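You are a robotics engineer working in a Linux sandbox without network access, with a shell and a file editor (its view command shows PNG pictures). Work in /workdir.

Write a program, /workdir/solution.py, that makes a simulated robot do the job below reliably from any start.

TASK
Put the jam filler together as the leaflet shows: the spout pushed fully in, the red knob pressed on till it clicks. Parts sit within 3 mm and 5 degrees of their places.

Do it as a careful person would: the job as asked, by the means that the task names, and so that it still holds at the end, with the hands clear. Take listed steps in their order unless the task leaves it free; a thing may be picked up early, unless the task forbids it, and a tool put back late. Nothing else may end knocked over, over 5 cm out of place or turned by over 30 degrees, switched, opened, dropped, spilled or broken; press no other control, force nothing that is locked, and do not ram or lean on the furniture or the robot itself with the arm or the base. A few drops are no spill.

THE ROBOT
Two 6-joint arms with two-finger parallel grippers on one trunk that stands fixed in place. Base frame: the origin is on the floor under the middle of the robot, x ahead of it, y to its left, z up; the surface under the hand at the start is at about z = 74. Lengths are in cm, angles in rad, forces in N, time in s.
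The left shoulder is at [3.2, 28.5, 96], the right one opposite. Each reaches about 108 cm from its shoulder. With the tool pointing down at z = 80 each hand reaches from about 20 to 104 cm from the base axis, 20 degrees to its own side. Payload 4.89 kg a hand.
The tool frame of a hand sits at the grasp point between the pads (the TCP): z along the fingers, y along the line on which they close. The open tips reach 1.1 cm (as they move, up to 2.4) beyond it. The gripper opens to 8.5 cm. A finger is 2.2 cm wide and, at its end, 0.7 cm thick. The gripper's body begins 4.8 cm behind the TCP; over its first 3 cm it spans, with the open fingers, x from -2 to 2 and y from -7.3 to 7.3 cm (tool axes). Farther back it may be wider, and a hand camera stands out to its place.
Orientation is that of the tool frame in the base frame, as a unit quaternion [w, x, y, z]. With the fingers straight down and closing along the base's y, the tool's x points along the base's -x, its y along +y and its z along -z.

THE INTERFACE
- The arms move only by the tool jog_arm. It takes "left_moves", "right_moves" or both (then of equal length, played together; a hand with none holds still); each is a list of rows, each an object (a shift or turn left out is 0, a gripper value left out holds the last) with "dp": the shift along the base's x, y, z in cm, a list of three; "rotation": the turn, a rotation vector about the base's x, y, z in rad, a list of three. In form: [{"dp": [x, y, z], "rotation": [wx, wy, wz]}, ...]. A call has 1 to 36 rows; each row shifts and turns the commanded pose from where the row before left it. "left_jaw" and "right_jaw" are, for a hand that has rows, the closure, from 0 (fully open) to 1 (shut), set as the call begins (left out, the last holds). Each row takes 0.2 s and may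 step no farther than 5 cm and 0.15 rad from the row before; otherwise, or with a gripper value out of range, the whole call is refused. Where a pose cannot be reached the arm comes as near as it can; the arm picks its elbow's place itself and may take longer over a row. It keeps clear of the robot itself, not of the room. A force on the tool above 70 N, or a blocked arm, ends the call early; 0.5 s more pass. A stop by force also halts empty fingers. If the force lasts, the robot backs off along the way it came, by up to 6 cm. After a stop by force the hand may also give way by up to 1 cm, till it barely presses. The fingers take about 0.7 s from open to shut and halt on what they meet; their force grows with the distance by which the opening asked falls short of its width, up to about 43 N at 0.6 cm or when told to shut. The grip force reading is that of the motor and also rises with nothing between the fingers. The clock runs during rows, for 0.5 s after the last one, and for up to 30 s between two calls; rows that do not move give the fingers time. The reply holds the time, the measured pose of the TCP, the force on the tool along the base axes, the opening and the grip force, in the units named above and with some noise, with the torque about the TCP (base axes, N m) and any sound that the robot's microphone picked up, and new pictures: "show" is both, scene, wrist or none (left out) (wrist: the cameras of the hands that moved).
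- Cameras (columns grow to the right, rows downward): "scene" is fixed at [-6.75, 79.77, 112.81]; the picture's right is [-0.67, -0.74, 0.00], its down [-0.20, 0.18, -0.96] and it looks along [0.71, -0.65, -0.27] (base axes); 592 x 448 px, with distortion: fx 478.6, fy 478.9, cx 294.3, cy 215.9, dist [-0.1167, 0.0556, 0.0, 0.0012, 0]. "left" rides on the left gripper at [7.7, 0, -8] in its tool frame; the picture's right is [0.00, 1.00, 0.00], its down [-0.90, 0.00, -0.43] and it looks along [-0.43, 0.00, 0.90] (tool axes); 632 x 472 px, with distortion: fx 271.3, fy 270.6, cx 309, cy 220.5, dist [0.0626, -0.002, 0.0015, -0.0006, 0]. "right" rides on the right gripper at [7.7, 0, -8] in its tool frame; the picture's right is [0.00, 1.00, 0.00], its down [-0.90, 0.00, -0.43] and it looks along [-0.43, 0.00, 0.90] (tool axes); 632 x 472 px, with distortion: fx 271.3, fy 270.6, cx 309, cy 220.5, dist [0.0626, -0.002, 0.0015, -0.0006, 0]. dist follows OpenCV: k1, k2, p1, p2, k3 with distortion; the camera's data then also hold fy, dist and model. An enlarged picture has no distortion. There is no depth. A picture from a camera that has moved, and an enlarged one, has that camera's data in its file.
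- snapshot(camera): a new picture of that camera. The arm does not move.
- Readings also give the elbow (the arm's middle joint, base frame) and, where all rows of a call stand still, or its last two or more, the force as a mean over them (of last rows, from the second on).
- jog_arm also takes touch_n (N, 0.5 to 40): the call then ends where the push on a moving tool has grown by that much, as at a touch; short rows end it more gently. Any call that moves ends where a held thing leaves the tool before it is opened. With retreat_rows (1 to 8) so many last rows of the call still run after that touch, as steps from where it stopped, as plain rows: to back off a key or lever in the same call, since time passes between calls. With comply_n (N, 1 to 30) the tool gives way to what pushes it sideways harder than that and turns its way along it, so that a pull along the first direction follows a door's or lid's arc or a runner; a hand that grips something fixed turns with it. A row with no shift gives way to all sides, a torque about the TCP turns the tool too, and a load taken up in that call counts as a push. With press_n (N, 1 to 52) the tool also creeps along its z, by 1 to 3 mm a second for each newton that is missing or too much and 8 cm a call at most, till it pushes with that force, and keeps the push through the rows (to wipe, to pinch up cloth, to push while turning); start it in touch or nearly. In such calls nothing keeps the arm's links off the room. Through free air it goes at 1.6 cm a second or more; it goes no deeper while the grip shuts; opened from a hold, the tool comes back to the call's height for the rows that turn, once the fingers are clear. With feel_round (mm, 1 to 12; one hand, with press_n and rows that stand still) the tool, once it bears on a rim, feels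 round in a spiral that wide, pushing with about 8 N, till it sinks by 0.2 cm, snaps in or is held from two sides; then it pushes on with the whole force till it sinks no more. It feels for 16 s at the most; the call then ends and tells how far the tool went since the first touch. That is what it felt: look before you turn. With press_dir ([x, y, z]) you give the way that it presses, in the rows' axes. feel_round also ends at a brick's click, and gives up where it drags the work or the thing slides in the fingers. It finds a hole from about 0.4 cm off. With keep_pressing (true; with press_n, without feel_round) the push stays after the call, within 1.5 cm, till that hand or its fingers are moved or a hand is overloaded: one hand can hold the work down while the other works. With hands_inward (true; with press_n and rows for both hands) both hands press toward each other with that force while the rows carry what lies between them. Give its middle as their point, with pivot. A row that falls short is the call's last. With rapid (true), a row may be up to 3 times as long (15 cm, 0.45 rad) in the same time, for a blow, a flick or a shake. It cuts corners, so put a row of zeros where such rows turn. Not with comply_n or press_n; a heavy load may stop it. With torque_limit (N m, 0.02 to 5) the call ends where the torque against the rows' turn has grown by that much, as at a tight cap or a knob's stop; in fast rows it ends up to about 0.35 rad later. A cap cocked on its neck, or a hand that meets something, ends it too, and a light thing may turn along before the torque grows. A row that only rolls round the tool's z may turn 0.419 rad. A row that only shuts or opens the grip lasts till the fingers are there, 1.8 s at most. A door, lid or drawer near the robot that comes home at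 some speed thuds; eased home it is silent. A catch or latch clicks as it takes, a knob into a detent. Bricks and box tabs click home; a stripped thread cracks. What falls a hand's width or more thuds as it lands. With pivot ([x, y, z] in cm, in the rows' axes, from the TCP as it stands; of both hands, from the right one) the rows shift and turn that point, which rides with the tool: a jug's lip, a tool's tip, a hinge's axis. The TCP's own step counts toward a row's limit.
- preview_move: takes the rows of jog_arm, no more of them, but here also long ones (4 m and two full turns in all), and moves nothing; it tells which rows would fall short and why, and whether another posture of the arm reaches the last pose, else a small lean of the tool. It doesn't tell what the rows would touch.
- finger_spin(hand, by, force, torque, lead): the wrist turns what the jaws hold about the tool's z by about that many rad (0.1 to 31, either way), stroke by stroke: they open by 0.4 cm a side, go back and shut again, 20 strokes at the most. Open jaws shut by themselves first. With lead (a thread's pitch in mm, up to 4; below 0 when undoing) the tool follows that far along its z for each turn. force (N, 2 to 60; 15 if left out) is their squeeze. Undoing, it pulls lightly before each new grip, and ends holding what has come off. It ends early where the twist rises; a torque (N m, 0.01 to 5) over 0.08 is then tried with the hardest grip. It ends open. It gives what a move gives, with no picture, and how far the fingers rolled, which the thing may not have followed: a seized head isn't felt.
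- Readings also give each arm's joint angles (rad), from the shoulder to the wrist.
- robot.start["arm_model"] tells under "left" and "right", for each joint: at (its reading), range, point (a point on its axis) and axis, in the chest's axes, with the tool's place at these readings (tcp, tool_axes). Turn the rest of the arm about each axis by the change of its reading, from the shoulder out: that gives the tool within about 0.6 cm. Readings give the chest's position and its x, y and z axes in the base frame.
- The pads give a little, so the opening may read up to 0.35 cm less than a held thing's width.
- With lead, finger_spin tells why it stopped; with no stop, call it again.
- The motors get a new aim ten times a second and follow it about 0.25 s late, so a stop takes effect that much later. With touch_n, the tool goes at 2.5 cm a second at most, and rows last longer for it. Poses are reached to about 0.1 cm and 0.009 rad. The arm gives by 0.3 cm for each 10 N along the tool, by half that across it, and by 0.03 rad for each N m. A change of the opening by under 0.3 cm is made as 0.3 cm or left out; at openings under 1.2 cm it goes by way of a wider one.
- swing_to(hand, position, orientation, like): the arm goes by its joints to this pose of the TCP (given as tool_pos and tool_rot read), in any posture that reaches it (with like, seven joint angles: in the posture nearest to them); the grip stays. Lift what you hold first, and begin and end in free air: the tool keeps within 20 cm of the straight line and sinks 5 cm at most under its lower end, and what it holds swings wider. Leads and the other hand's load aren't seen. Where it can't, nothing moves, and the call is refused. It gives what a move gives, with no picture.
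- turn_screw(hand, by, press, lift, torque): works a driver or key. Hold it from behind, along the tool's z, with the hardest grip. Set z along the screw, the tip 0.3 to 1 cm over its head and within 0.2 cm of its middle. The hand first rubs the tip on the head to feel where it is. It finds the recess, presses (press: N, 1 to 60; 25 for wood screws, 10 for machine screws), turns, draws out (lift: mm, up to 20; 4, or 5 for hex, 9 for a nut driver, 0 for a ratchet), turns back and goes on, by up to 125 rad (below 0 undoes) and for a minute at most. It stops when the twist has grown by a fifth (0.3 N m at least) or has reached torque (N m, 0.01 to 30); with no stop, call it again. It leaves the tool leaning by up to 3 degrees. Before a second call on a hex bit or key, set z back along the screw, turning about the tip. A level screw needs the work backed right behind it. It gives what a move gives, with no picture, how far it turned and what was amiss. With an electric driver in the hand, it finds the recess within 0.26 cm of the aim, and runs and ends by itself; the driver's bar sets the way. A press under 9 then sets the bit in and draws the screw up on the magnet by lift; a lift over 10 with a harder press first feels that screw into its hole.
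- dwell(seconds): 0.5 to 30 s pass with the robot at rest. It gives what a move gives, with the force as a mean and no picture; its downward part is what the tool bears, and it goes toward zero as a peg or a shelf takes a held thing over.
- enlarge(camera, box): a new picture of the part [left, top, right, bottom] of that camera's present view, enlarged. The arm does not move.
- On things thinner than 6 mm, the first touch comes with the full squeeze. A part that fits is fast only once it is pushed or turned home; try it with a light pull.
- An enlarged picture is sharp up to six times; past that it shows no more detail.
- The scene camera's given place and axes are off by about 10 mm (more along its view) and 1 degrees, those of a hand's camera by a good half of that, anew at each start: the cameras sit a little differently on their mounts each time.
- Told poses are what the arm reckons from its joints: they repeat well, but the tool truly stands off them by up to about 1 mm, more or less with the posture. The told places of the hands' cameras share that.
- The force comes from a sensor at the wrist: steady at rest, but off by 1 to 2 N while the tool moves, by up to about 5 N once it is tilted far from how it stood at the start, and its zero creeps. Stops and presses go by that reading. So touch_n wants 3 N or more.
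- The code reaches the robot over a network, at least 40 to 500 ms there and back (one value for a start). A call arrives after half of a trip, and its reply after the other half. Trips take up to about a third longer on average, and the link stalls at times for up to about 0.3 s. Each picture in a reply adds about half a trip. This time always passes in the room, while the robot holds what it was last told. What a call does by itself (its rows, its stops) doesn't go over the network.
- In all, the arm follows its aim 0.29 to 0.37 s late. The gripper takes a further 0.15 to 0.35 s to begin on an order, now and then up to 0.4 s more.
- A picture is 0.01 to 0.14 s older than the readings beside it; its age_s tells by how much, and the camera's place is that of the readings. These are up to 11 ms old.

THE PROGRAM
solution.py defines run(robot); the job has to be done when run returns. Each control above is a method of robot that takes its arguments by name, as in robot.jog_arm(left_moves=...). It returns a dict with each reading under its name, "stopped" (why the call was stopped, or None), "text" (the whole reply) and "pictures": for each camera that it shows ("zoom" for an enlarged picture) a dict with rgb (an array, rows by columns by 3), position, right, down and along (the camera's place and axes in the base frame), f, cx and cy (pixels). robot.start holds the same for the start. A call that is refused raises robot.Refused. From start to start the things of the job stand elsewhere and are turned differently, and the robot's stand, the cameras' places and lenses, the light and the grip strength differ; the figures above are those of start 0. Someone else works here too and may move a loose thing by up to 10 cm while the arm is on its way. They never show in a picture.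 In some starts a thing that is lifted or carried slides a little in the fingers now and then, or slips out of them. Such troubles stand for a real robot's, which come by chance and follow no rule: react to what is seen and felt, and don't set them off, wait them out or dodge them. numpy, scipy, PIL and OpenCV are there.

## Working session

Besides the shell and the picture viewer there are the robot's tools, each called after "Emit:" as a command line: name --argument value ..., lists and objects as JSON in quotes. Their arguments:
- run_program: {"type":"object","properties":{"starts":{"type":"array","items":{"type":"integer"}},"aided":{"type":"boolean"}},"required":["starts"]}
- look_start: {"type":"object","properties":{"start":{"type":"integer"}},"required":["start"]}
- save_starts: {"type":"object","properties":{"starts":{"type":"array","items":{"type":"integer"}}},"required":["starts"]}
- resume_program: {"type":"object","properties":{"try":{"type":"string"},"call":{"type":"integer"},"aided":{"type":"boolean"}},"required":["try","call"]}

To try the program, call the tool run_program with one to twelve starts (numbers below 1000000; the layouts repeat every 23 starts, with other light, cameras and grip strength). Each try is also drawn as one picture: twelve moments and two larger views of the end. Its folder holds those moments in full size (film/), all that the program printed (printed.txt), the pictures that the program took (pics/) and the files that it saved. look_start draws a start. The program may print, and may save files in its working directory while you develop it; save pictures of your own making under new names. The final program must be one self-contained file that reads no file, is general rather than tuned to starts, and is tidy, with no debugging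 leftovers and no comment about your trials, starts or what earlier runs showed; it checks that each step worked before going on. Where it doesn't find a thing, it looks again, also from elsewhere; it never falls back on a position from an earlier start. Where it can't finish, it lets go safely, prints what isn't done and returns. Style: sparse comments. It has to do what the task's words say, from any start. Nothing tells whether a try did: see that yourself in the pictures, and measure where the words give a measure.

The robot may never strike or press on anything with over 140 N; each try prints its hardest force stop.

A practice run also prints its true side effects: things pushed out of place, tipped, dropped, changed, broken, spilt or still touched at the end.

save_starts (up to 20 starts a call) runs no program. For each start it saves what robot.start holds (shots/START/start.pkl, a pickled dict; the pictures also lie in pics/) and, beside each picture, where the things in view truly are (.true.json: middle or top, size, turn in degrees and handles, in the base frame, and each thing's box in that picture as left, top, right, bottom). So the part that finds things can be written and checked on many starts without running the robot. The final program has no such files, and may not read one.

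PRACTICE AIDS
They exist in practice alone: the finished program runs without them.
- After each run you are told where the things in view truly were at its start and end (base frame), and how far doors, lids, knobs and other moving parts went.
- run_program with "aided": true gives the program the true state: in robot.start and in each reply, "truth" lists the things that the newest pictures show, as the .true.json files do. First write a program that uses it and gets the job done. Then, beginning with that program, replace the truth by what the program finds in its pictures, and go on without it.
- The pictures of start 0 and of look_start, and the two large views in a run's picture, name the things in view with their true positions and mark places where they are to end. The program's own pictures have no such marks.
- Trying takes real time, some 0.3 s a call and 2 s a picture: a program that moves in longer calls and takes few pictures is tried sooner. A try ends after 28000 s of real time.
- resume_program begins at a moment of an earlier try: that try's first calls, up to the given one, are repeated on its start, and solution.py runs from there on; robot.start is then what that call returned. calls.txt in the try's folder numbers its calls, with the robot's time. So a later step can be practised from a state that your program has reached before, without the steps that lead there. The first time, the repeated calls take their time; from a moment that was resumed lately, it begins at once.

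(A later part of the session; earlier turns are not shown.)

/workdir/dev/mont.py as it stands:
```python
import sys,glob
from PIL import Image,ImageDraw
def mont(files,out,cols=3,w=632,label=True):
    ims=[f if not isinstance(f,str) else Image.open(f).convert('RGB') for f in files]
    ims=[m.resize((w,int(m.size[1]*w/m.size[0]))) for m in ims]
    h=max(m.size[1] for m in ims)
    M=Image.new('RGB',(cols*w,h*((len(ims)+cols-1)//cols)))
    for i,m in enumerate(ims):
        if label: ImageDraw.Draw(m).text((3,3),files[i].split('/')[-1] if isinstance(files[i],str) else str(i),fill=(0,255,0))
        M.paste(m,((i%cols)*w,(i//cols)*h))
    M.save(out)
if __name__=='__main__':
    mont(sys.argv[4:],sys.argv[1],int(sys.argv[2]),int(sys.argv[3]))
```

```bash
cd /workdir/dev; cat p1_geom.py p2_view.py
```

```text
import functools
import itertools

import cv2
import numpy as np
from scipy.spatial.transform import Rotation

X, Y, Z = np.eye(3)
RNG = np.random.default_rng(0)


# ---------------------------------------------------------------- geometry

def vec(*values):
    return np.array(values, float)


def unit(v):
    return v / np.maximum(np.linalg.norm(v, axis=-1, keepdims=True), 1e-9)


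def length(v):
    return np.linalg.norm(v, axis=-1)


def rotation(w):
    return Rotation.from_rotvec(w).as_matrix()


def turn(axis, degrees):
    return rotation(np.radians(degrees) * axis)


def rotvec(R):
    return Rotation.from_matrix(R).as_rotvec()


def angle(a, b):
    return np.degrees(np.arccos(np.clip(unit(a) @ unit(b), -1, 1)))


def frame(position=(0, 0, 0), R=np.eye(3)):
    T = np.eye(4)
    T[:3, :3], T[:3, 3] = R, position
    return T


def along(position, axis):
    """A frame whose z is the given axis."""
    z = unit(np.array(axis, float))
    x = unit(np.cross(Y if abs(z[1]) < 0.9 else X, z))
    return frame(position, np.column_stack([x, np.cross(z, x), z]))


def inverse(T):
    return frame(-T[:3, :3].T @ T[:3, 3], T[:3, :3].T)


def apply(T, points):
    return np.asarray(points, float) @ T[:3, :3].T + T[:3, 3]


def carry(frames, points):
    """The points as placed by each of several frames."""
    return points @ frames[:, :3, :3].transpose(0, 2, 1) + frames[:, None, :3, 3]


def shifted(T, d):
    T = np.array(T)
    T[..., :3, 3] += d
    return T


def nudged(T, d, centre):
    """T shifted by d[:3] and turned by d[3:] about centre."""
    R = rotation(d[3:])
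    return frame(centre + d[:3] + R @ (T[:3, 3] - centre), R @ T[:3, :3])


def difference(T, T0):
    return np.r_[T[:3, 3] - T0[:3, 3], rotvec(T[:3, :3] @ T0[:3, :3].T)]


def line_points(a, b, step):
    n = max(1, int(round(length(b - a) / step)))
    return a + np.outer((np.arange(n) + 0.5) / n, b - a), np.tile(unit(b - a), (n, 1))


class Lathe:
    """A solid of revolution about z; its (radius, height) outline runs up the outside."""
    CELL, RIM = 0.02, 1.5

    def __init__(self, outline, crease=20):
        self.outline = p = np.array(outline, float)
        self.side = np.roll(p, -1, 0) - p
        self.normal = unit(self.side[:, ::-1] * (1, -1))
        self.real = p[:, 0] + np.roll(p[:, 0], -1) > 0
        self.sharp = (self.normal * np.roll(self.normal, 1, 0)).sum(1) < np.cos(np.radians(crease))
        self.low = vec(0, p[:, 1].min() - self.RIM)
        self.high = p.max(0) + self.RIM
        self.centre = vec(0, 0, (p[:, 1].min() + p[:, 1].max()) / 2)
        self.half = vec(p[:, 0].max(), p[:, 0].max(), np.ptp(p[:, 1]) / 2)
        self.radius = np.hypot(p[:, 0], p[:, 1] - self.centre[2]).max()

    def table(self):
        r, h = np.meshgrid(*(np.arange(a, b + 2 * self.CELL, self.CELL)
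                             for a, b in zip(self.low, self.high)), indexing="ij")
        r = r + 1e-6
        near, inside = np.full(r.shape, np.inf), np.zeros(r.shape, bool)
        for (r0, h0), (dr, dh) in zip(self.outline[self.real], self.side[self.real]):
            t = np.clip(((r - r0) * dr + (h - h0) * dh) / (dr * dr + dh * dh), 0, 1)
            near = np.minimum(near, np.hypot(r - r0 - t * dr, h - h0 - t * dh))
            if dh:
                inside ^= ((h0 > h) != (h0 + dh > h)) & (r < r0 + (h - h0) * dr / dh)
        return np.where(inside, -near, near).astype(np.float32)

    def distance(self, p):
        r, h = np.hypot(p[..., 0], p[..., 1]), p[..., 2]
        rc, hc = np.minimum(r, self.high[0]), np.clip(h, self.low[1], self.high[1])
        i, j = (rc / self.CELL + 0.5).astype(int), ((hc - self.low[1]) / self.CELL + 0.5).astype(int)
        return self.table[i, j] + np.hypot(r - rc, h - hc)

    def edges(self, eye, step):
        """Points and tangents of the creases and the outline, as seen from eye."""
        found = []
        rho, phi = np.hypot(eye[0], eye[1]) + 1e-9, np.arctan2(eye[1], eye[0])
        for i, (r, h) in enumerate(self.outline):
            if r > 0:
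                n = max(10, int(2 * np.pi * r / step))
                a = (np.arange(n) + 0.37 * i) * 2 * np.pi / n
                if not self.sharp[i]:
                    sight = np.column_stack([rho * np.cos(a - phi) - r, np.full(n, eye[2] - h)])
                    a = a[(sight @ self.normal[i]) * (sight @ self.normal[i - 1]) < 0]
                c, s = np.cos(a), np.sin(a)
                found.append((np.column_stack([r * c, r * s, h + 0 * a]), np.column_stack([-s, c, 0 * a])))
            (nr, nh), (dr, dh) = self.normal[i], self.side[i]
            if self.real[i] and nr > 0.05:
                k = (nr * r - nh * (eye[2] - h)) / (nr * rho)
                for a in (phi + np.arccos(k), phi - np.arccos(k)) if abs(k) < 1 else ():
                    out = vec(np.cos(a), np.sin(a), 0)
                    found.append(line_points(out * r + Z * h, out * (r + dr) + Z * (h + dh), step))
        return [np.vstack(part) for part in zip(*found)]

    def surface(self, step):
        rings = np.vstack([np.vstack([p, line_points(p, p + s, step)[0]]) if length(s) > step else p
                           for p, s in zip(self.outline[self.real], self.side[self.real])])
        points = []
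        for r, h in rings:
            a = np.linspace(0, 2 * np.pi, max(1, int(2 * np.pi * r / step + 0.9)), endpoint=False)
            points.append(np.column_stack([r * np.cos(a), r * np.sin(a), h + 0 * a]))
        return np.vstack(points)


class Block:
    """A box between two corners; its drawn edges stop short of the rounded corners."""

    def __init__(self, low, high, corner=0.0):
        self.low, self.high, self.corner = vec(*low), vec(*high), corner
        self.centre, self.half = (self.low + self.high) / 2, (self.high - self.low) / 2
        self.radius = length(self.half)

    def distance(self, p):
        q = np.abs(p - self.centre) - self.half
        return length(np.maximum(q, 0)) + np.minimum(q.max(-1), 0)

    def grid(self, step, inset=0.0):
        reach = np.maximum(self.half - inset, 0)
        axes = [np.linspace(-r, r, 1 + int(np.ceil(2 * r / step - 0.1))) for r in reach]
        return self.centre + np.array(list(itertools.product(*axes)))

    def edges(self, eye, step):
        found = []
        for k, u, v in itertools.product(range(2 if self.corner else 3), (-1, 1), (-1, 1)):
            middle = self.centre + np.roll((0, u, v), k) * self.half
            reach = np.eye(3)[k] * (self.half[k] - self.corner)
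            found.append(line_points(middle - reach, middle + reach, 2 * step))
        return [np.vstack(part) for part in zip(*found)]


class Body:
    """Shapes at fixed places in one frame."""

    def __init__(self, *shapes):
        self.shapes = [s if isinstance(s, tuple) else (s, np.eye(4)) for s in shapes]
        self.into = [inverse(T) for _, T in self.shapes]
        self.centre = apply(self.shapes[0][1], self.shapes[0][0].centre)
        self.radius = max(length(apply(T, s.centre) - self.centre) + s.radius for s, T in self.shapes)

    def distance(self, p):
        return np.min([s.distance(apply(T, p)) for (s, _), T in zip(self.shapes, self.into)], 0)

    def edges(self, eye, step):
        found = []
        for (shape, T), into in zip(self.shapes, self.into):
            points, tangents = shape.edges(apply(into, eye), step)
            found.append((apply(T, points), tangents @ T[:3, :3].T))
        return [np.vstack(part) for part in zip(*found)]


def hidden(shape, points, eye, depth=0.025):
    """Which sight lines from the points to the eye pass through the shape."""
    ray = unit(eye - points)
    middle = ((shape.centre - points) * ray).sum(1)
    half = np.sqrt(np.maximum(shape.radius ** 2 - ((shape.centre - points) ** 2).sum(1) + middle ** 2, 0))
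    t, end = np.maximum(middle - half, 0.06), np.minimum(middle + half, length(eye - points) - 1)
    blocked = np.zeros(len(points), bool)
    live = np.flatnonzero(t < end)
    while len(live):
        ahead = t[live, None] + np.arange(4) * 0.08
        d = shape.distance(points[live, None] + ahead[..., None] * ray[live, None])
        blocked[live] = d.min(1) < -depth
        t[live] = ahead[:, -1] + np.maximum(0.7 * d[:, -1], 0.1)
        live = live[~blocked[live] & (t[live] < end[live])]
    return blocked


class Coil:
    """A helical wire along z whose ends are closed."""

    def __init__(self, radius, wire, height, turns, dead):
        self.r, self.wire, self.turns, self.dead = radius, wire, turns, dead
        self.rise = height - 2 * wire
        self.centre, self.radius = vec(0, 0, height / 2), np.hypot(radius + wire, height / 2)
        self.spacing = 2.6 * self.radius

    def height(self, turns):
        return self.wire + self.rise * np.clip((turns - self.dead) / (self.turns - 2 * self.dead), 0, 1)

    def distance(self, p):
        turns = np.arctan2(p[..., 1], p[..., 0])[..., None] / (2 * np.pi) + np.arange(int(self.turns) + 2)
        gap = np.abs(p[..., 2:] - self.height(turns)) + 9 * ((turns < 0) | (turns > self.turns))
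        return np.hypot(np.hypot(p[..., 0], p[..., 1]) - self.r, gap.min(-1)) - self.wire

    def edges(self, eye, step):
        turns = np.arange(0, self.turns, step / (2 * np.pi * self.r))
        a = 2 * np.pi * turns
        line = np.column_stack([self.r * np.cos(a), self.r * np.sin(a), self.height(turns)])
        ahead = np.column_stack([self.r * np.cos(a + 0.01), self.r * np.sin(a + 0.01),
                                 self.height(turns + 0.005 / np.pi)])
        tangents = unit(ahead - line)
        side = self.wire * unit(np.cross(tangents, eye - line))
        return np.vstack([line + side, line - side]), np.vstack([tangents, tangents])


# ---------------------------------------------------------------- pictures and edge fitting

class View:
    """An enlarged picture, its camera and the things that may block its sight."""

    def __init__(self, picture, mount=np.eye(4), blinds=()):
        self.rgb = np.ascontiguousarray(picture["rgb"])
        self.f, self.c = picture["f"], vec(picture["cx"], picture["cy"])
        self.told = self.camera(picture)
        self.size = vec(*self.rgb.shape[1::-1])
        self.blinds = list(blinds)
        self.remount(mount)
        smooth = cv2.GaussianBlur(self.rgb.astype(np.float32), (0, 0), 0.9)
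        gx, gy = (cv2.Scharr(smooth, -1, *d, scale=1 / 32) for d in ((1, 0), (0, 1)))
        self.tensor = np.dstack([(a * b).sum(2) for a, b in ((gx, gx), (gx, gy), (gy, gy))])
        self.grain = max(1.0, np.sqrt(np.percentile(self.tensor[..., 0] + self.tensor[..., 2], 40)))

    @staticmethod
    def camera(picture):
        axes = np.column_stack([picture["right"], picture["down"], picture["along"]])
        return frame(picture["position"], rotation(rotvec(axes)))

    def remount(self, mount):
        self.T = self.told @ mount
        self.eye, self.R = self.T[:3, 3], self.T[:3, :3]

    def project(self, points):
        q = (points - self.eye) @ self.R
        return q[..., :2] / np.maximum(q[..., 2:], 1e-3) * self.f + self.c

    def ray(self, pixels):
        q = (np.asarray(pixels, float) - self.c) / self.f
        return unit(np.concatenate([q, np.ones_like(q[..., :1])], -1) @ self.R.T)

    def on_level(self, pixels, z):
        ray = self.ray(pixels)
        return self.eye + ray * (z - self.eye[2]) / np.minimum(ray[..., 2:], -1e-3)

    def scale(self, point):
        """Pixels per cm at a point."""
        return self.f / max((point - self.eye) @ self.R[:, 2], 1.0)

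    def sees(self, points, margin=3):
        uv = self.project(points)
        ok = ((uv > margin) & (uv < self.size - margin - 1)).all(1)
        for shape, T in self.blinds:
            into = inverse(T)
            ok[ok] = ~hidden(shape, apply(into, points[ok]), apply(into, self.eye))
        return ok

    def outline(self, shape, T, step):
        """The visible edge points of a shape, their pixels, and their normals in the picture."""
        eye = apply(inverse(T), self.eye)
        points, tangents = shape.edges(eye, step)
        keep = ~hidden(shape, points, eye)
        points, tangents = apply(T, points[keep]), tangents[keep] @ T[:3, :3].T
        keep = self.sees(points) & (np.abs((unit(points - self.eye) * tangents).sum(1)) < 0.97)
        points, tangents = points[keep], tangents[keep]
        uv = self.project(points)
        return points, uv, unit(self.project(points + 0.01 * tangents) - uv)[:, ::-1] * (1, -1)

    def sample(self, image, uv):
        return cv2.remap(image, uv.astype(np.float32), None, cv2.INTER_LINEAR)

    def crossings(self, uv, normals, reach):
        """Strength and exact offset of the picture's edges along each normal, for each pixel."""
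        offsets = np.arange(-reach - 1, reach + 2)
        J = self.sample(self.tensor, uv[:, None] + offsets[:, None] * normals[:, None])
        nx, ny = normals[:, :1], normals[:, 1:]
        energy = np.maximum(J[..., 0] * nx * nx + 2 * J[..., 1] * nx * ny + J[..., 2] * ny * ny, 0)
        aligned = np.clip((energy / (J[..., 0] + J[..., 2] + 1e-6) - 0.72) / 0.18, 0, 1)[:, 1:-1]
        m = np.sqrt(energy) / self.grain
        a, b, c = m[:, :-2], m[:, 1:-1], m[:, 2:]
        excess = np.maximum(b - 1.2, 0)
        strength = ((b >= a) & (b > c)) * aligned * excess / (excess + 1.0)
        return strength, offsets[1:-1] + np.clip(0.5 * (a - c) / np.minimum(a - 2 * b + c, -1e-6), -0.5, 0.5)

    def slopes(self, points, normals, centre):
        """Pixels that each point moves along its normal for a shift, and a turn about centre."""
        q = (points - self.eye) @ self.R
        n = normals * self.f / q[:, 2:]
        g = np.column_stack([n, -(n * q[:, :2]).sum(1) / q[:, 2]]) @ self.R.T
        return np.hstack([g, np.cross(points - centre, g)])


def widen(strength, sigma):
    out = strength.copy()
    for k in range(1, min(int(2.3 * sigma) + 1, strength.shape[1])):
        w = np.exp(-0.5 * (k / sigma) ** 2)
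        np.maximum(out[:, k:], w * strength[:, :-k], out=out[:, k:])
        np.maximum(out[:, :-k], w * strength[:, k:], out=out[:, :-k])
    return out


class Fit:
    """The pose near T at which a shape's edges best meet those of the views.

    The columns of freedom are the shifts and turns (about the shape's centre) that may be
    expected. The score is the share of the edges that are met, beyond chance.
    """

    def __init__(self, shape, T, views, freedom, search=True, points=260):
        self.shape, self.T, self.views, self.freedom = shape, T, views, freedom
        self.score, self.scores, self.count, self.information = 0.0, [], 0, np.zeros((6, 6))
        self.moved = np.zeros(freedom.shape[1])
        self.step = getattr(shape, "spacing", shape.radius) * 26 / points
        for scale in (1.0, 0.3) if search else ():
            self.search(scale)
        for sigma in (1.6, 1.0):
            self.polish(sigma)

    @property
    def centre(self):
        return apply(self.T, self.shape.centre)

    def move(self, d):
        self.T = nudged(self.T, self.freedom @ d, self.centre)
        self.moved += d

    def measure(self, scale):
        traces = [(v, *v.outline(self.shape, self.T, self.step)) for v in self.views]
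        traces = [t for t in traces if len(t[1]) >= 8]
        if not traces:
            return None
        J = np.vstack([v.slopes(p, n, self.centre) for v, p, _, n in traces])
        spread = scale * length(J @ self.freedom)
        reach = int(np.clip(2.5 * spread.max(), 9, 90))
        strength, offset = zip(*(v.crossings(uv, n, reach) for v, _, uv, n in traces))
        return J, np.vstack(strength), np.vstack(offset), spread.mean(), [len(s) for s in strength]

    def search(self, scale):
        data = self.measure(scale)
        if data is None:
            return
        J, strength, _, spread, _ = data
        J = (J @ self.freedom).astype(np.float32)
        rows, width = np.arange(len(J)) * strength.shape[1], strength.shape[1]
        cloud = RNG.normal(size=(700, J.shape[1])) * scale
        cloud[0] = 0
        for stage in range(6):
            sigma = max(1.1, 0.22 * spread * 0.62 ** stage)
            table = widen(strength, sigma)
            table -= 0.7 * cv2.blur(table, (2 * int(4 * sigma) + 1, 1))
            table[:, [0, -1]] = 0
            index = np.clip((cloud.astype(np.float32) @ J.T + width / 2).astype(np.int32), 0, width - 1)
            merit = table.ravel()[index + rows].mean(1) - 0.002 * ((cloud + self.moved) ** 2).sum(1)
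            best = cloud[np.argsort(-merit)[:30]]
            stir = (best[RNG.integers(30, size=320)] - best[RNG.integers(30, size=320)]) * 0.45
            stir += RNG.normal(size=stir.shape) * 0.12 * scale * 0.62 ** stage
            cloud = np.vstack([best, best[RNG.integers(30, size=320) ** 2 // 30] + stir])
        self.move(best[0])

    def polish(self, sigma):
        data = self.measure(0)
        if data is None:
            self.score, self.scores, self.count = 0.0, [], 0
            return
        J, strength, offset, _, counts = data
        A, d = J @ self.freedom, np.zeros(len(self.moved))
        for _ in range(8):
            miss = offset - (A @ d)[:, None]
            pull = strength * np.exp(-0.5 * (miss / sigma) ** 2)
            pick = np.arange(len(A)), pull.argmax(1)
            w = pull[pick]
            H = A.T @ (A * w[:, None]) + np.eye(len(d))
            d += np.linalg.solve(H, A.T @ (w * miss[pick]) - self.moved - d)
        self.move(d)
        chance = widen(strength, sigma).mean(1)
        met = (w - chance) / (1 - chance)
        self.score, self.count = met.mean(), len(met)
        self.scores = [part.mean() for part in np.split(met, np.cumsum(counts)[:-1])]
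        self.information = J.T @ (J * w[:, None])


def freedom(shift, tilt=0.0, spin=0.0, axis=Z):
    """Expected shifts (cm, along the base axes), tilt of an axis and spin about it (degrees)."""
    B = np.zeros((6, 6))
    B[:3, :3] = np.diag(np.broadcast_to(shift, 3))
    B[3:, 3:] = along((0, 0, 0), axis)[:3, :3] * np.radians([tilt, tilt, spin])
    return B[:, B.any(0)]
```

```bash
cd /workdir/dev; cat p3_things.py p4_robot.py
```

```text
# ---------------------------------------------------------------- the things of the job

def cylinder(radius, low, high):
    return Lathe([(0, low), (radius, low), (radius, high), (0, high)])


# Parts have z along their axis, from the end that is fitted first; the ball has its middle at 0.
SHAPES = {
    "ball": Lathe([(0.8 * np.sin(a) * (a < 3.1), -0.8 * np.cos(a)) for a in np.linspace(0, np.pi, 19)]),
    "spring": Lathe([(0.85, 0), (1.05, 0), (1.05, 3.2), (0.85, 3.2)]),
    "plunger": Lathe([(0, 0), (0.9, 0), (1.03, 0.15), (1.03, 2), (0.6, 2), (0.6, 11.4), (0.4, 11.4),
                      (0.4, 12.48), (0.28, 12.6), (0, 12.6)]),
    "hopper": Lathe([(1.65, 0), (2.06, 0), (2.06, 1.8), (5.12, 5.5), (5.12, 8), (4.84, 8), (4.84, 5.5),
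                     (1.65, 1.75)]),
    "cover": Lathe([(0.65, 0), (4.6, 0), (4.6, 0.7), (5.3, 0.7), (5.3, 1), (1.3, 1), (1.3, 2.7), (1.2, 2.8),
                    (0.65, 2.8)]),
    "knob": Lathe([(0.55, 0), (1.09, 0), (1.52, 0.6), (1.8, 1.12), (1.8, 2.1), (1.6, 2.53), (0.82, 3.1),
                   (0, 3.1), (0, 1.3), (0.42, 1.3), (0.42, 0.15)], crease=44),
    "spout": Lathe([(0, 0), (0.45, 0), (0.6, 0.17), (0.6, 1.8), (1.05, 1.8), (1.15, 1.9), (1.15, 3.9),
                    (1.05, 4), (0.42, 4), (0.42, 7.9), (0.3, 8.4), (0, 8.4)]),
}
LOOKS = {**SHAPES, "spring": Coil(0.97, 0.075, 3.2, 7, 0.85)}
SKINS = {name: shape.surface(0.25 + shape.radius / 8) for name, shape in SHAPES.items()}

# The pump's and the board's frames lie on the board's top, on the pump's axis; the port faces -x.
PORT = along((0, 0, 4.7), -X)
BARREL = Body(
    Lathe([(0, 1.5), (2.9, 1.5), (2.9, 1.88), (2.6, 2.2), (2.6, 6.8), (2.4, 7), (1.6, 7), (1.6, 8.45),
           (1.45, 8.6), (1.25, 8.6), (1.1, 8.45), (1.1, 3.3), (0, 3.3)]),
    (Lathe([(0, 2), (1.2, 2), (1.2, 4.67), (0.8, 4.67), (0.62, 4.48), (0.62, 2.7), (0, 2.7)]), PORT))
PUMP = Body(*BARREL.shapes, Block((-8.5, -7.5, 0.3), (5.5, 7.5, 1.45), 0.4))
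BOARD = Body(
    Block((-17, -26, -1.2), (8, 26, 0), 1.0),
    (cylinder(1.5, 0, 1.3), frame((1, -18, 0))),
    (cylinder(0.75, 0, 1.3), frame((-11.5, 20, 0))),
    (cylinder(0.9, 0, 1.2), frame((-12, 13, 0))),
    (Lathe([(1.2, 0), (1.9, 0), (1.9, 2.2), (1.2, 2.2)]), frame((3, 12, 0))),
    Block((-14.75, 3.95, 0), (-12.25, 4.85, 2.15)),
    Block((-14.7, -1.45, 0), (-12.3, -0.55, 2.15)))
TABLE = Block((-21, -44, -40), (90, 110, -1.2))
TRAYS = Block((18.3, -47, -2), (60, 4.5, 3.4))
SURROUNDS = Body(TABLE, TRAYS, Block((23, 4.5, -2), (60, 110, 7)), Block((-150, -80, -80), (90, -54.5, 150)))
UNSEEN = Block((-21, -44, 0), (22, 40, 13))
LEAFLET = Body((Block((0, -21, 0), (0.3, 21, 30.4)), frame((-9.65, 0, 0.3), turn(Y, 30.5))),
               Block((-9.65, -21, 0), (9.65, 21, 0.3)))
LEAFLET_SOLID = Body(*LEAFLET.shapes, Block((-3, -16, 0), (9.6, 16, 11)), Block((1, -16, 11), (6.5, 16, 20)))


def clearance(obstacles, points, radii=0.0, enough=3.0):
    """The least gap between the obstacles and each row of spheres, up to enough."""
    flat = points.reshape(-1, 3)
    radii = np.broadcast_to(radii, points.shape[:-1]).ravel()
    gap = np.full(len(flat), enough)
    low, high = flat - radii[:, None] - enough, flat + radii[:, None] + enough
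    for body, T in obstacles:
        for shape, place in getattr(body, "shapes", [(body, np.eye(4))]):
            place = T @ place
            centre, half = apply(place, shape.centre), np.abs(place[:3, :3]) @ shape.half
            near = np.flatnonzero(low[:, 2] < centre[2] + half[2])
            near = near[((low[near] < centre + half) & (high[near] > centre - half)).all(1)]
            if len(near):
                gap[near] = np.minimum(gap[near], shape.distance(apply(inverse(place), flat[near])) - radii[near])
    return gap.reshape(points.shape[:-1]).min(-1)


class Room:
    """Where everything was last seen."""

    def __init__(self):
        self.board = self.pump = self.leaflet = None
        self.parts = {}
        self.surveyed = False

    def obstacles(self, skip=()):
        known = [(SURROUNDS, self.board), (BOARD, self.board), (PUMP, self.pump), (LEAFLET_SOLID, self.leaflet)]
        if not self.surveyed:
            known.append((UNSEEN, self.board))
        known += [(SHAPES[name], T) for name, T in self.parts.items() if name not in skip]
        return [(shape, T) for shape, T in known if T is not None]

    def blinds(self, skip=()):
        known = [(BOARD, self.board), (PUMP, self.pump), (LEAFLET, self.leaflet)]
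        known += [(SHAPES[name], T) for name, T in self.parts.items() if name not in skip and name != "spring"]
        return [(shape, T) for shape, T in known if T is not None and not (shape is PUMP and "pump" in skip)]

    def in_sight(self, points, eye, skip=()):
        seen = np.ones(len(points), bool)
        for shape, T in self.blinds(skip):
            into = inverse(T)
            seen &= ~hidden(shape, apply(into, points), apply(into, eye), 0.08)
        return seen


# ---------------------------------------------------------------- the robot's shape and joints

DOWN = np.diag([-1.0, 1, -1])
WIDE = 8.52
CAMERA = frame((8.2, 0, -9.6), turn(Y, -25.4))
HAND_CENTRES = np.array([(0, 0, -0.5), (0, 3.5, -4), (0, -3.5, -4), (0, 3, -8.5), (0, -3, -8.5), (8.2, 0, -9.6),
                         (-4, 0, -10), (0, 0, -13), (0, 0, -17)])
HAND_RADII = vec(3.2, 4, 4, 4.3, 4.3, 2.8, 3, 4.3, 4.3)


def fingertip(opening):
    """How far the fingertips reach beyond the TCP."""
    return np.sqrt(5.75 ** 2 - (opening / 2 - 0.56) ** 2) - 3.3


def closure(opening):
    return float(np.clip(1 - opening / WIDE, 0, 1))


def link(a, b, thickness, width):
    a, b = vec(0, *a), vec(0, *b)
    z = unit(b - a)
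    box = Block((-width / 2, -thickness / 2, -0.4), (width / 2, thickness / 2, length(b - a) + 0.4))
    return box, frame(a, np.column_stack([X, np.cross(z, X), z]))


@functools.lru_cache(None)
def gripper(opening):
    """The gripper's body in the tool frame, and spheres that fill it."""
    y, tip = opening / 2, fingertip(opening)
    swing = 0.7 - np.arcsin((y - 0.56) / 5.75)
    knee = (3.06 + 3.21 * np.cos(swing - 0.19), -8.35 + 3.21 * np.sin(swing - 0.19))
    pad = Block((-1.1, y, tip - 3.85), (1.1, y + 0.72, tip))
    finger = [(Block((-0.75, y + 0.7, tip - 3.9), (0.75, y + 1.42, tip - 0.6)), np.eye(4)),
              link((y + 0.9, tip - 4.3), (y + 2.77, tip - 5.1), 1.4, 2.8),
              link((y + 0.76, tip - 4.6), (1.32, -7.75), 1.3, 3.9),
              link((y + 2.77, tip - 5.1), knee, 1.3, 2.0)]
    other = frame(R=turn(Z, 180))
    boxes = finger + [(box, other @ T) for box, T in finger] + [
        (Block((-1.7, -2.0, -8), (1.7, 2.0, -5)), np.eye(4)),
        (Block((-2, -4.2, -10.8), (2, 4.2, -6.8)), np.eye(4)),
        (Block((-5.7, -1.5, -12.2), (-3.2, 1.5, -8.2)), np.eye(4)),
        (Block((-1.5, -1.6, -1.5), (1.5, 1.6, 1.5)), CAMERA)]
    spheres = [(pad.grid(0.72), 0.0), (apply(other, pad.grid(0.72)), 0.0), (vec(5.5, 0, -11.4)[None], 1.4),
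               (np.outer(np.arange(-13, -29, -2.5), Z), 4.5)]
    for box, T in boxes:
        r = box.half.min()
        spheres.append((apply(T, box.grid(1.5 * r, 0.8 * r)), 1.15 * r))
    body = Body((pad, np.eye(4)), (pad, other), *boxes[:-1])
    return body, np.vstack([p for p, _ in spheres]), np.concatenate([np.full(len(p), r) for p, r in spheres])


class Arm:
    """Kinematics with the elbow up and the wrist unflipped; the left arm mirrors the right."""
    UPPER, FORE, ASIDE, WRIST, TOOL = 42.5, 39.2, 13.35, 10.0, 24.2
    LOW = vec(-1.0, -1.0, 0.22, -1.0, 0.2, -2.95)
    HIGH = vec(1.6, 1.8, 2.7, 4.6, 2.8, 2.95)
    LEVER = vec(85, 85, 55, 28, 25, 9)
    RADII = np.r_[np.full(7, 6.8), np.full(9, 5.4), np.full(5, 5.0)]

    def __init__(self, side, start):
        self.mirror = vec(1, -1, 1) if side == "left" else vec(1, 1, 1)
        self.base = np.add(start["chest position"], start["arm_model"][side]["point"][0])

    def joints(self, T):
        """The joint angles for each tool pose, and whether they are in range."""
        x, z = T[:, :3, 0] * self.mirror, T[:, :3, 2] * self.mirror
        centre = (T[:, :3, 3] - self.base) * self.mirror - self.TOOL * z
        pan = np.arctan2(centre[:, 1], centre[:, 0]) - np.arcsin(np.minimum(self.ASIDE / length(centre[:, :2]), 1))
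        ahead = np.column_stack([np.cos(pan), np.sin(pan), 0 * pan])
        bend = np.arccos(np.clip((z * np.cross(Z, ahead)).sum(1), -1, 1))
        pitch = np.arctan2((z * ahead).sum(1), -z[:, 2])
        u = -np.cos(pitch)[:, None] * ahead - np.sin(pitch)[:, None] * Z
        wrist = centre + self.WRIST * u
        r, h = (wrist * ahead).sum(1), wrist[:, 2]
        cosine = (r * r + h * h - self.UPPER ** 2 - self.FORE ** 2) / (2 * self.UPPER * self.FORE)
        elbow = np.arccos(np.clip(cosine, -1, 1))
        lift = np.arctan2(r, h) - np.arctan2(self.FORE * np.sin(elbow), self.UPPER + self.FORE * np.cos(elbow))
        roll = np.arctan2((x * np.cross(z, u)).sum(1), (x * u).sum(1))
        q = np.column_stack([pan, lift, elbow, lift + elbow + pitch, bend, roll])
        return q, ((q > self.LOW) & (q < self.HIGH)).all(1)

    def place(self, q):
        """The tool poses for rows of joint angles, and the centres of spheres along the links."""
        pan, lift, elbow, nod, bend, roll = q.T[:, :, None]
        ahead = np.cos(pan) * X + np.sin(pan) * Y
        aside = np.cross(Z, ahead)
        pitch = nod - lift - elbow
        knee = self.UPPER * (np.sin(lift) * ahead + np.cos(lift) * Z)
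        wrist = knee + self.FORE * (np.sin(lift + elbow) * ahead + np.cos(lift + elbow) * Z)
        u = -np.cos(pitch) * ahead - np.sin(pitch) * Z
        z = np.cos(bend) * aside + np.sin(bend) * (np.sin(pitch) * ahead - np.cos(pitch) * Z)
        x = np.cos(roll) * u + np.sin(roll) * np.cross(z, u)
        corner = wrist + self.ASIDE * aside
        T = np.tile(np.eye(4), (len(q), 1, 1))
        T[:, :3, 0], T[:, :3, 2] = x * self.mirror, z * self.mirror
        T[:, :3, 1] = np.cross(T[:, :3, 2], T[:, :3, 0])
        T[:, :3, 3] = (corner - self.WRIST * u + self.TOOL * z) * self.mirror + self.base
        links = [knee * k + 13.8 * aside for k in (0.4, 0.6, 0.8, 1)] + [knee + k * aside for k in (-1, 6, 16)]
        links += [knee + (wrist - knee) * k + 0.7 * aside for k in np.linspace(0.15, 1, 8)] + [wrist - 1.5 * aside]
        links += [wrist + 4.5 * aside, wrist + 9 * aside, corner + 2 * u, corner - 2 * u, corner - 6 * u]
        return T, np.stack(links, 1) * self.mirror + self.base
```

```bash
cd /workdir/dev; cat p5_hand.py xdata.py off.py build.sh
```

```text
# ---------------------------------------------------------------- moving and looking

class Trouble(Exception):
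    """A step did not go as it should."""


class Hand:
    def __init__(self, robot, side, room):
        self.robot, self.side, self.room = robot, side, room
        self.arm = Arm(side, robot.start)
        self.read(robot.start)
        self.aim = self.pose
        camera = robot.start["pictures"][side]
        self.lens = inverse(self.pose) @ View.camera(camera)
        self.focal, self.middle = camera["f"], vec(camera["cx"], camera["cy"])
        self.size = vec(*camera["rgb"].shape[1::-1])
        self.mount = np.eye(4)
        self.other = None
        self.load, self.hold = None, None

    def read(self, reply):
        w, x, y, z = reply[self.side + "_tool_rot"]
        self.pose = frame(reply[self.side + "_tool_pos"], Rotation.from_quat([x, y, z, w]).as_matrix())
        self.opening = reply[self.side + "_opening"]
        self.force = np.array(reply[self.side + "_ft_force"])
        self.reply = reply

    def jog(self, poses=(), width=None, pace=4.0, still=0, **options):
        """Go through the poses in straight rows; gives the reason for an early stop, if any."""
        rows = []
        for T in poses:
            d = difference(T, self.aim)
            n = int(max(length(d[:3]) / pace, length(d[3:]) / (0.035 * pace))) + 1
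            rows += [{"dp": (d[:3] / n).tolist(), "rotation": (d[3:] / n).tolist()}] * n
            self.aim = T
        rows += [{}] * still
        if width is not None:
            options[self.side + "_jaw"] = closure(width)
        for part in np.array_split(np.arange(len(rows)), (len(rows) + 35) // 36):
            self.read(self.robot.jog_arm(**{self.side + "_moves": [rows[i] for i in part]}, **options))
            if self.reply["stopped"]:
                break
        error = difference(self.pose, self.aim)
        if self.reply["stopped"] or "press_n" in options or length(error[:3]) > 0.3 or length(error[3:]) > 0.025:
            self.aim = self.pose
        return self.reply["stopped"]

    def reach(self, poses, **options):
        """Go through free air, and insist on arriving."""
        goal = poses[-1]
        stopped = self.jog(poses, **options)
        if not stopped and self.aim is not goal and length(difference(self.pose, goal)[:3]) < 2:
            stopped = self.jog([goal], pace=1.0)
        if stopped or self.aim is not goal:
            raise Trouble(f"the {self.side} arm did not arrive ({stopped})")

    def spheres(self):
        links = self.arm.place(self.arm.joints(self.pose[None])[0])[1][0]
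        return np.vstack([links, apply(self.pose, HAND_CENTRES)]), np.r_[Arm.RADII, HAND_RADII]

    def gaps(self, T, opening=None, skip=(), laden=True):
        """The room left round the arm at each tool pose; below 0 where it would touch or can't go."""
        q, ok = self.arm.joints(T)
        gap = np.where(ok, 3.0, -9.0)
        if not ok.any():
            return gap
        T, obstacles = T[ok], self.room.obstacles(skip)
        links, hand = self.arm.place(q[ok])[1], carry(T, HAND_CENTRES)
        mine, (theirs, their_radii) = np.hstack([links, hand]), self.other.spheres()
        apart = length(mine[:, :, None] - theirs) - np.r_[Arm.RADII, HAND_RADII][:, None] - their_radii - 2.5
        folded = length(hand[:, :, None] - links[:, None, 9:17]) - HAND_RADII[:, None] - 5
        g = np.min([clearance(obstacles, links, Arm.RADII), apart.min((1, 2)), folded.min((1, 2))], 0)
        _, points, radii = gripper(round(self.opening if opening is None else opening, 1))
        close = (g > -0.5) & (clearance(obstacles, hand, HAND_RADII, 2.0) < 2.0)
        if close.any():
            g[close] = np.minimum(g[close], clearance(obstacles, carry(T[close], points), radii))
        if laden and self.load:
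            g = np.minimum(g, clearance(obstacles, carry(T @ self.hold, SKINS[self.load])))
        gap[ok] = g
        return gap

    def route(self, goal, tries=120):
        """Tool poses along a clear path in joint space, or None."""
        ends = np.array([self.aim, goal])
        start, end = self.arm.joints(ends)[0]
        margins = self.gaps(ends)
        if margins[1] < 0:
            return None

        def leg(a, b):
            n = int(length((b - a) * Arm.LEVER) / 2) + 2
            return a + np.linspace(0, 1, n)[1:, None] * (b - a)

        def clear(*stops):
            q = np.vstack([leg(a, b) for a, b in zip(stops, stops[1:])])
            needed = np.min([m - 0.1 + 0.04 * length((q - e) * Arm.LEVER) for m, e in zip(margins, (start, end))], 0)
            T = self.arm.place(q)[0]
            for some in (slice(0, None, 5), slice(None)):
                if (self.gaps(T[some]) < np.minimum(needed[some], 1.3)).any():
                    return None
            return T

        def beside(T, q, scatter):
            d = Z * RNG.uniform(0, 16) - T[:3, 2] * RNG.uniform(0, 10) + RNG.normal(size=3) * scatter
            via, ok = self.arm.joints(shifted(T, d - X * scatter)[None])
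            return via[0] if ok[0] else q

        path = clear(start, end)
        for k in range(tries):
            if path is not None:
                break
            a, b = beside(ends[0], start, k / 12), beside(ends[1], end, k / 12)
            path = clear(start, *((a, b), (b,), (a,), (a, b))[k % 4], end)
        return path

    def travel(self, goal, path=None):
        path = self.route(goal) if path is None else path
        if path is None:
            raise Trouble(f"no clear way for the {self.side} arm")
        pace = 3.0 if self.load else 4.2
        stops = [self.aim]
        for T, after in zip(path, path[1:]):
            d = difference(after, stops[-1])
            if max(length(d[:3]), length(d[3:]) / 0.035) > pace:
                stops.append(T)
        self.reach(stops[1:] + [goal], pace=pace, still=1)

    def park(self):
        self.travel(frame(self.arm.base + self.arm.mirror * (34, 10, 12), DOWN))

    def picture(self, point=None, radius=None):
        """An enlarged picture round a point, or the whole view."""
        half, centre = self.size / 2, self.size / 2
        if point is not None:
            q = apply(inverse(self.pose @ self.lens @ self.mount), point)
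            q[2] = max(q[2], 3.0)
            half = self.size * np.clip(self.focal * radius * length(q) / q[2] ** 2 / self.size[1], 1 / 12, 0.5)
            centre = np.clip(self.middle + self.focal * q[:2] / q[2], half, self.size - half)
        box = [int(round(v)) for v in (*(centre - half), *(centre + half))]
        picture = self.robot.enlarge(camera=self.side, box=box)["pictures"]["zoom"]
        blinds = [(gripper(round(self.opening, 1))[0], self.pose)]
        return View(picture, self.mount, blinds)

    def face(self, point, distance, cost=None, spot=None, marks=None, skip=()):
        """Bring the camera to a place from where it sees the point; cost rates sight lines and tool axes."""
        n = 900
        R = Rotation.from_euler("ZYX", RNG.uniform((-130, -60, -35), (130, 20, 35), (n, 3)), degrees=True)
        T = np.tile(np.eye(4), (n, 1, 1))
        T[:, :3, :3] = R.as_matrix() @ DOWN
        spots = RNG.uniform((-0.25, -0.35), (0.25, 0.0), (n, 2)) if spot is None else np.tile(spot, (n, 1))
        lens = self.lens @ self.mount
        sight = np.einsum("nij,nj->ni", (T @ lens)[:, :3, :3], unit(np.column_stack([spots, np.ones(n)])))
        eyes = point - distance * sight
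        T[:, :3, 3] = eyes - T[:, :3, :3] @ lens[:3, 3]
        q, ok = self.arm.joints(T)
        price = length((q - self.arm.joints(self.pose[None])[0]) * Arm.LEVER) / 60
        price += np.where(ok, cost(sight, T[:, :3, :3]) if cost else 0, np.inf)
        best = np.argsort(price)[:250]
        best = best[self.gaps(T[best]) > 1.5][:25]
        marks = point[None] if marks is None else marks
        for i in best:
            price[i] += 8 * (1 - self.room.in_sight(marks, eyes[i], skip).mean())
        for i in sorted(best, key=price.__getitem__)[:4]:
            path = self.route(T[i], 40)
            if path is not None:
                self.travel(T[i], path)
                return True
        return False


import pickle, time
def truth_pose(t):
    return vec(*t['centre'])
def run(robot):
    t0=time.time()
    room=Room(); L,R=Hand(robot,'left',room),Hand(robot,'right',room); L.other,R.other=R,L
    truth={t['name']:t for t in robot.start['truth']}
    log=[]
    raw=robot.enlarge
    def shot(h,tag,*a):
        class Tap:
            def enlarge(s,**k):
                r=raw(**k); log.append(dict(r['pictures']['zoom'],hand=h.side,tag=tag,tool=h.pose,opening=h.opening,lens=h.lens))
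                for t in r.get('truth',[]): truth[t['name']]=t
                return r
        h.robot=Tap(); h.picture(*a); h.robot=robot
    for h in (L,R): shot(h,'start')
    O=truth_pose(truth['filling spout'])+(13.5,-1.1,-2)
    O[:2]=np.round(O[:2]-(1,-1),0)+(1,-1)
    room.board=room.pump=frame(O)
    if 'leaflet' in truth: room.leaflet=frame((*truth['leaflet']['centre'][:2],74),turn(Z,truth['leaflet']['yaw']+90))
    else: room.leaflet=frame(O+(-1,51,-1.2))
    print('board',O)
    for h in (R,L):
        h.other.park()
        s=-1 if h is R else 1
        for y,ey in ((24,30),(10,2)):
            want=unit(O+(-2,s*y,0)-(O+(-18,s*ey,38)))
            ok=h.face(O+(-2,s*y,0),42,lambda sight,R:12*length(sight-want)+2*length(R[:,:,1]-Y),spot=(0,-.25))
            shot(h,'survey',O+(-2,s*y,0),21)
            if y==24 and h is L: shot(h,'leaflet')
            print(h.side,'survey',ok,np.round(h.pose[:3,3]-O,1))
        P=O+(0,0,5.5)
        for yaw,pitch,dist,spot in ((0,0,36,(0,-.3)),(-70,-15,27,(.5,-.1)),(-40,-40,30,(-.5,-.2)),(0,-30,24,(0,.1)),(60,-25,28,(.45,-.35)),(80,0,26,(-.5,0))):
            want=turn(Z,-s*yaw)@turn(Y,pitch)@DOWN
            ok=h.face(P,dist,lambda sight,R:4*length((R-want).reshape(-1,9)),spot=spot,skip=('pump',))
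            shot(h,'pump',P,6)
            if dist==36: shot(h,'wide')
            print(h.side,'pump',ok,np.round(h.pose[:3,3]-O,1),np.round(difference(h.pose,h.aim),3),h.reply['time_s'],round(time.time()-t0))
    pickle.dump((log,truth,O),open('log.pkl','wb'))
import sys,json,glob,pickle,os
for f in sorted(glob.glob('/workdir/dev/p[0-9]_*.py')): exec(compile(open(f).read(),f,'exec'))
from PIL import Image
sys.path.insert(0,'/workdir/dev')
from mont import mont
def loadpic(path):
    d=json.load(open(path[:-4]+'.json')); d['rgb']=np.array(Image.open(path).convert('RGB')); return d
def draw(v,items,step=.12,col=(0,255,0)):
    im=v.rgb.copy()
    for shape,T in items:
        p,uv,n=v.outline(shape,T,step)
        for a in uv: cv2.circle(im,(int(a[0]*16),int(a[1]*16)),12,col,-1,cv2.LINE_AA,4)
    return Image.fromarray(im)
from scipy.spatial import cKDTree
def joint(build,P,sig,views,hands,mounts,msig=(.6,.012),vsig=(.02,.0005),sched=(12,8,6,4,3,2,1.5,1.2,1,1),step=.15,verbose=True):
    """build(P)->(shape,T); sig: dict of prior sigmas; mounts dict hand->T (updated if msig)"""
    P=dict(P); keys=[k for k in P if sig.get(k,0)>0]; H=sorted(set(hands)); mounts=dict(mounts)
    dv=[np.eye(4) for v in views]
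    nk=len(keys); n=nk+6*len(H)+6*len(views)
    S=np.r_[[sig[k] for k in keys],np.tile(np.repeat(msig,3),len(H)),np.tile(np.repeat(vsig,3),len(views))]+1e-9
    tot=np.zeros(n)
    for sigma in sched:
        cache={}
        Js,St,Of=[],[],[]
        for i,(v,h) in enumerate(zip(views,hands)):
            v.remount(mounts[h]@dv[i])
            tag=getattr(v,'tag',None)
            if tag not in cache:
                b=(lambda p:build(p,tag)) if tag else build
                cache[tag]=b(P),[b({**P,k:P[k]+1e-3}) if not tag or k.startswith(tag+'_') else None for k in keys]
            (shape,T),pert=cache[tag]
            step=12/v.scale(apply(T,shape.centre))*.6
            p,uv,nr=v.outline(shape,T,step)
            J=np.zeros((len(p),n))
            for j,pp in enumerate(pert):
                if pp is None: continue
                s2,T2=pp
                q=apply(T2,s2.edges(apply(inverse(T2),v.eye),step)[0])
                d,ix=cKDTree(q).query(p)
                J[:,j]=np.where(d<.02,((v.project(q[ix])-uv)*nr).sum(1)/1e-3,0)
            G=-v.slopes(p,nr,v.eye); G=np.hstack([G[:,:3]@v.R,G[:,3:]@v.R])
            J[:,nk+6*H.index(h):][:,:6]=G
            Gc=-v.slopes(p,nr,p.mean(0)+0*v.eye)
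            J[:,nk+6*len(H)+6*i:][:,:6]=G
            st,of=v.crossings(uv,nr,int(4*sigma+6)); Js.append(J);St.append(st);Of.append(of)
        J,st,of=np.vstack(Js)*S,np.vstack(St),np.vstack(Of); d=np.zeros(n)
        for it in range(10):
            miss=of-(J@d)[:,None]; pull=st*np.exp(-.5*(miss/sigma)**2); pk=np.arange(len(J)),pull.argmax(1); w=pull[pk]/max(1,sigma)**2*.3
            d+=np.linalg.solve(J.T@(J*w[:,None])+np.eye(n),J.T@(w*miss[pk])-tot-d)
        tot+=d; d=d*S
        for j,k in enumerate(keys): P[k]+=d[j]
        for j,h in enumerate(H): e=d[nk+6*j:][:6]; mounts[h]=mounts[h]@frame(e[:3],rotation(e[3:]))
        for i in range(len(views)): e=d[nk+6*len(H)+6*i:][:6]; dv[i]=dv[i]@frame(e[:3],rotation(e[3:]))
    for i,(v,h) in enumerate(zip(views,hands)): v.remount(mounts[h]@dv[i])
    if verbose:
        print('score',pull[pk].mean().round(3),{k:round(float(P[k]),3) for k in keys})
        if msig[0]>0:
            for h in H: print(h,np.round(difference(mounts[h],np.eye(4)),4))
            print('view err',np.round([difference(x,np.eye(4))[:3] for x in dv],3).tolist())
    return P,mounts
np.set_printoptions(suppress=True,linewidth=160)
#!/bin/sh
cd /workdir/dev; cat p[0-9]_*.py "$@" > ../solution.py; python3 -m py_compile ../solution.py
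```

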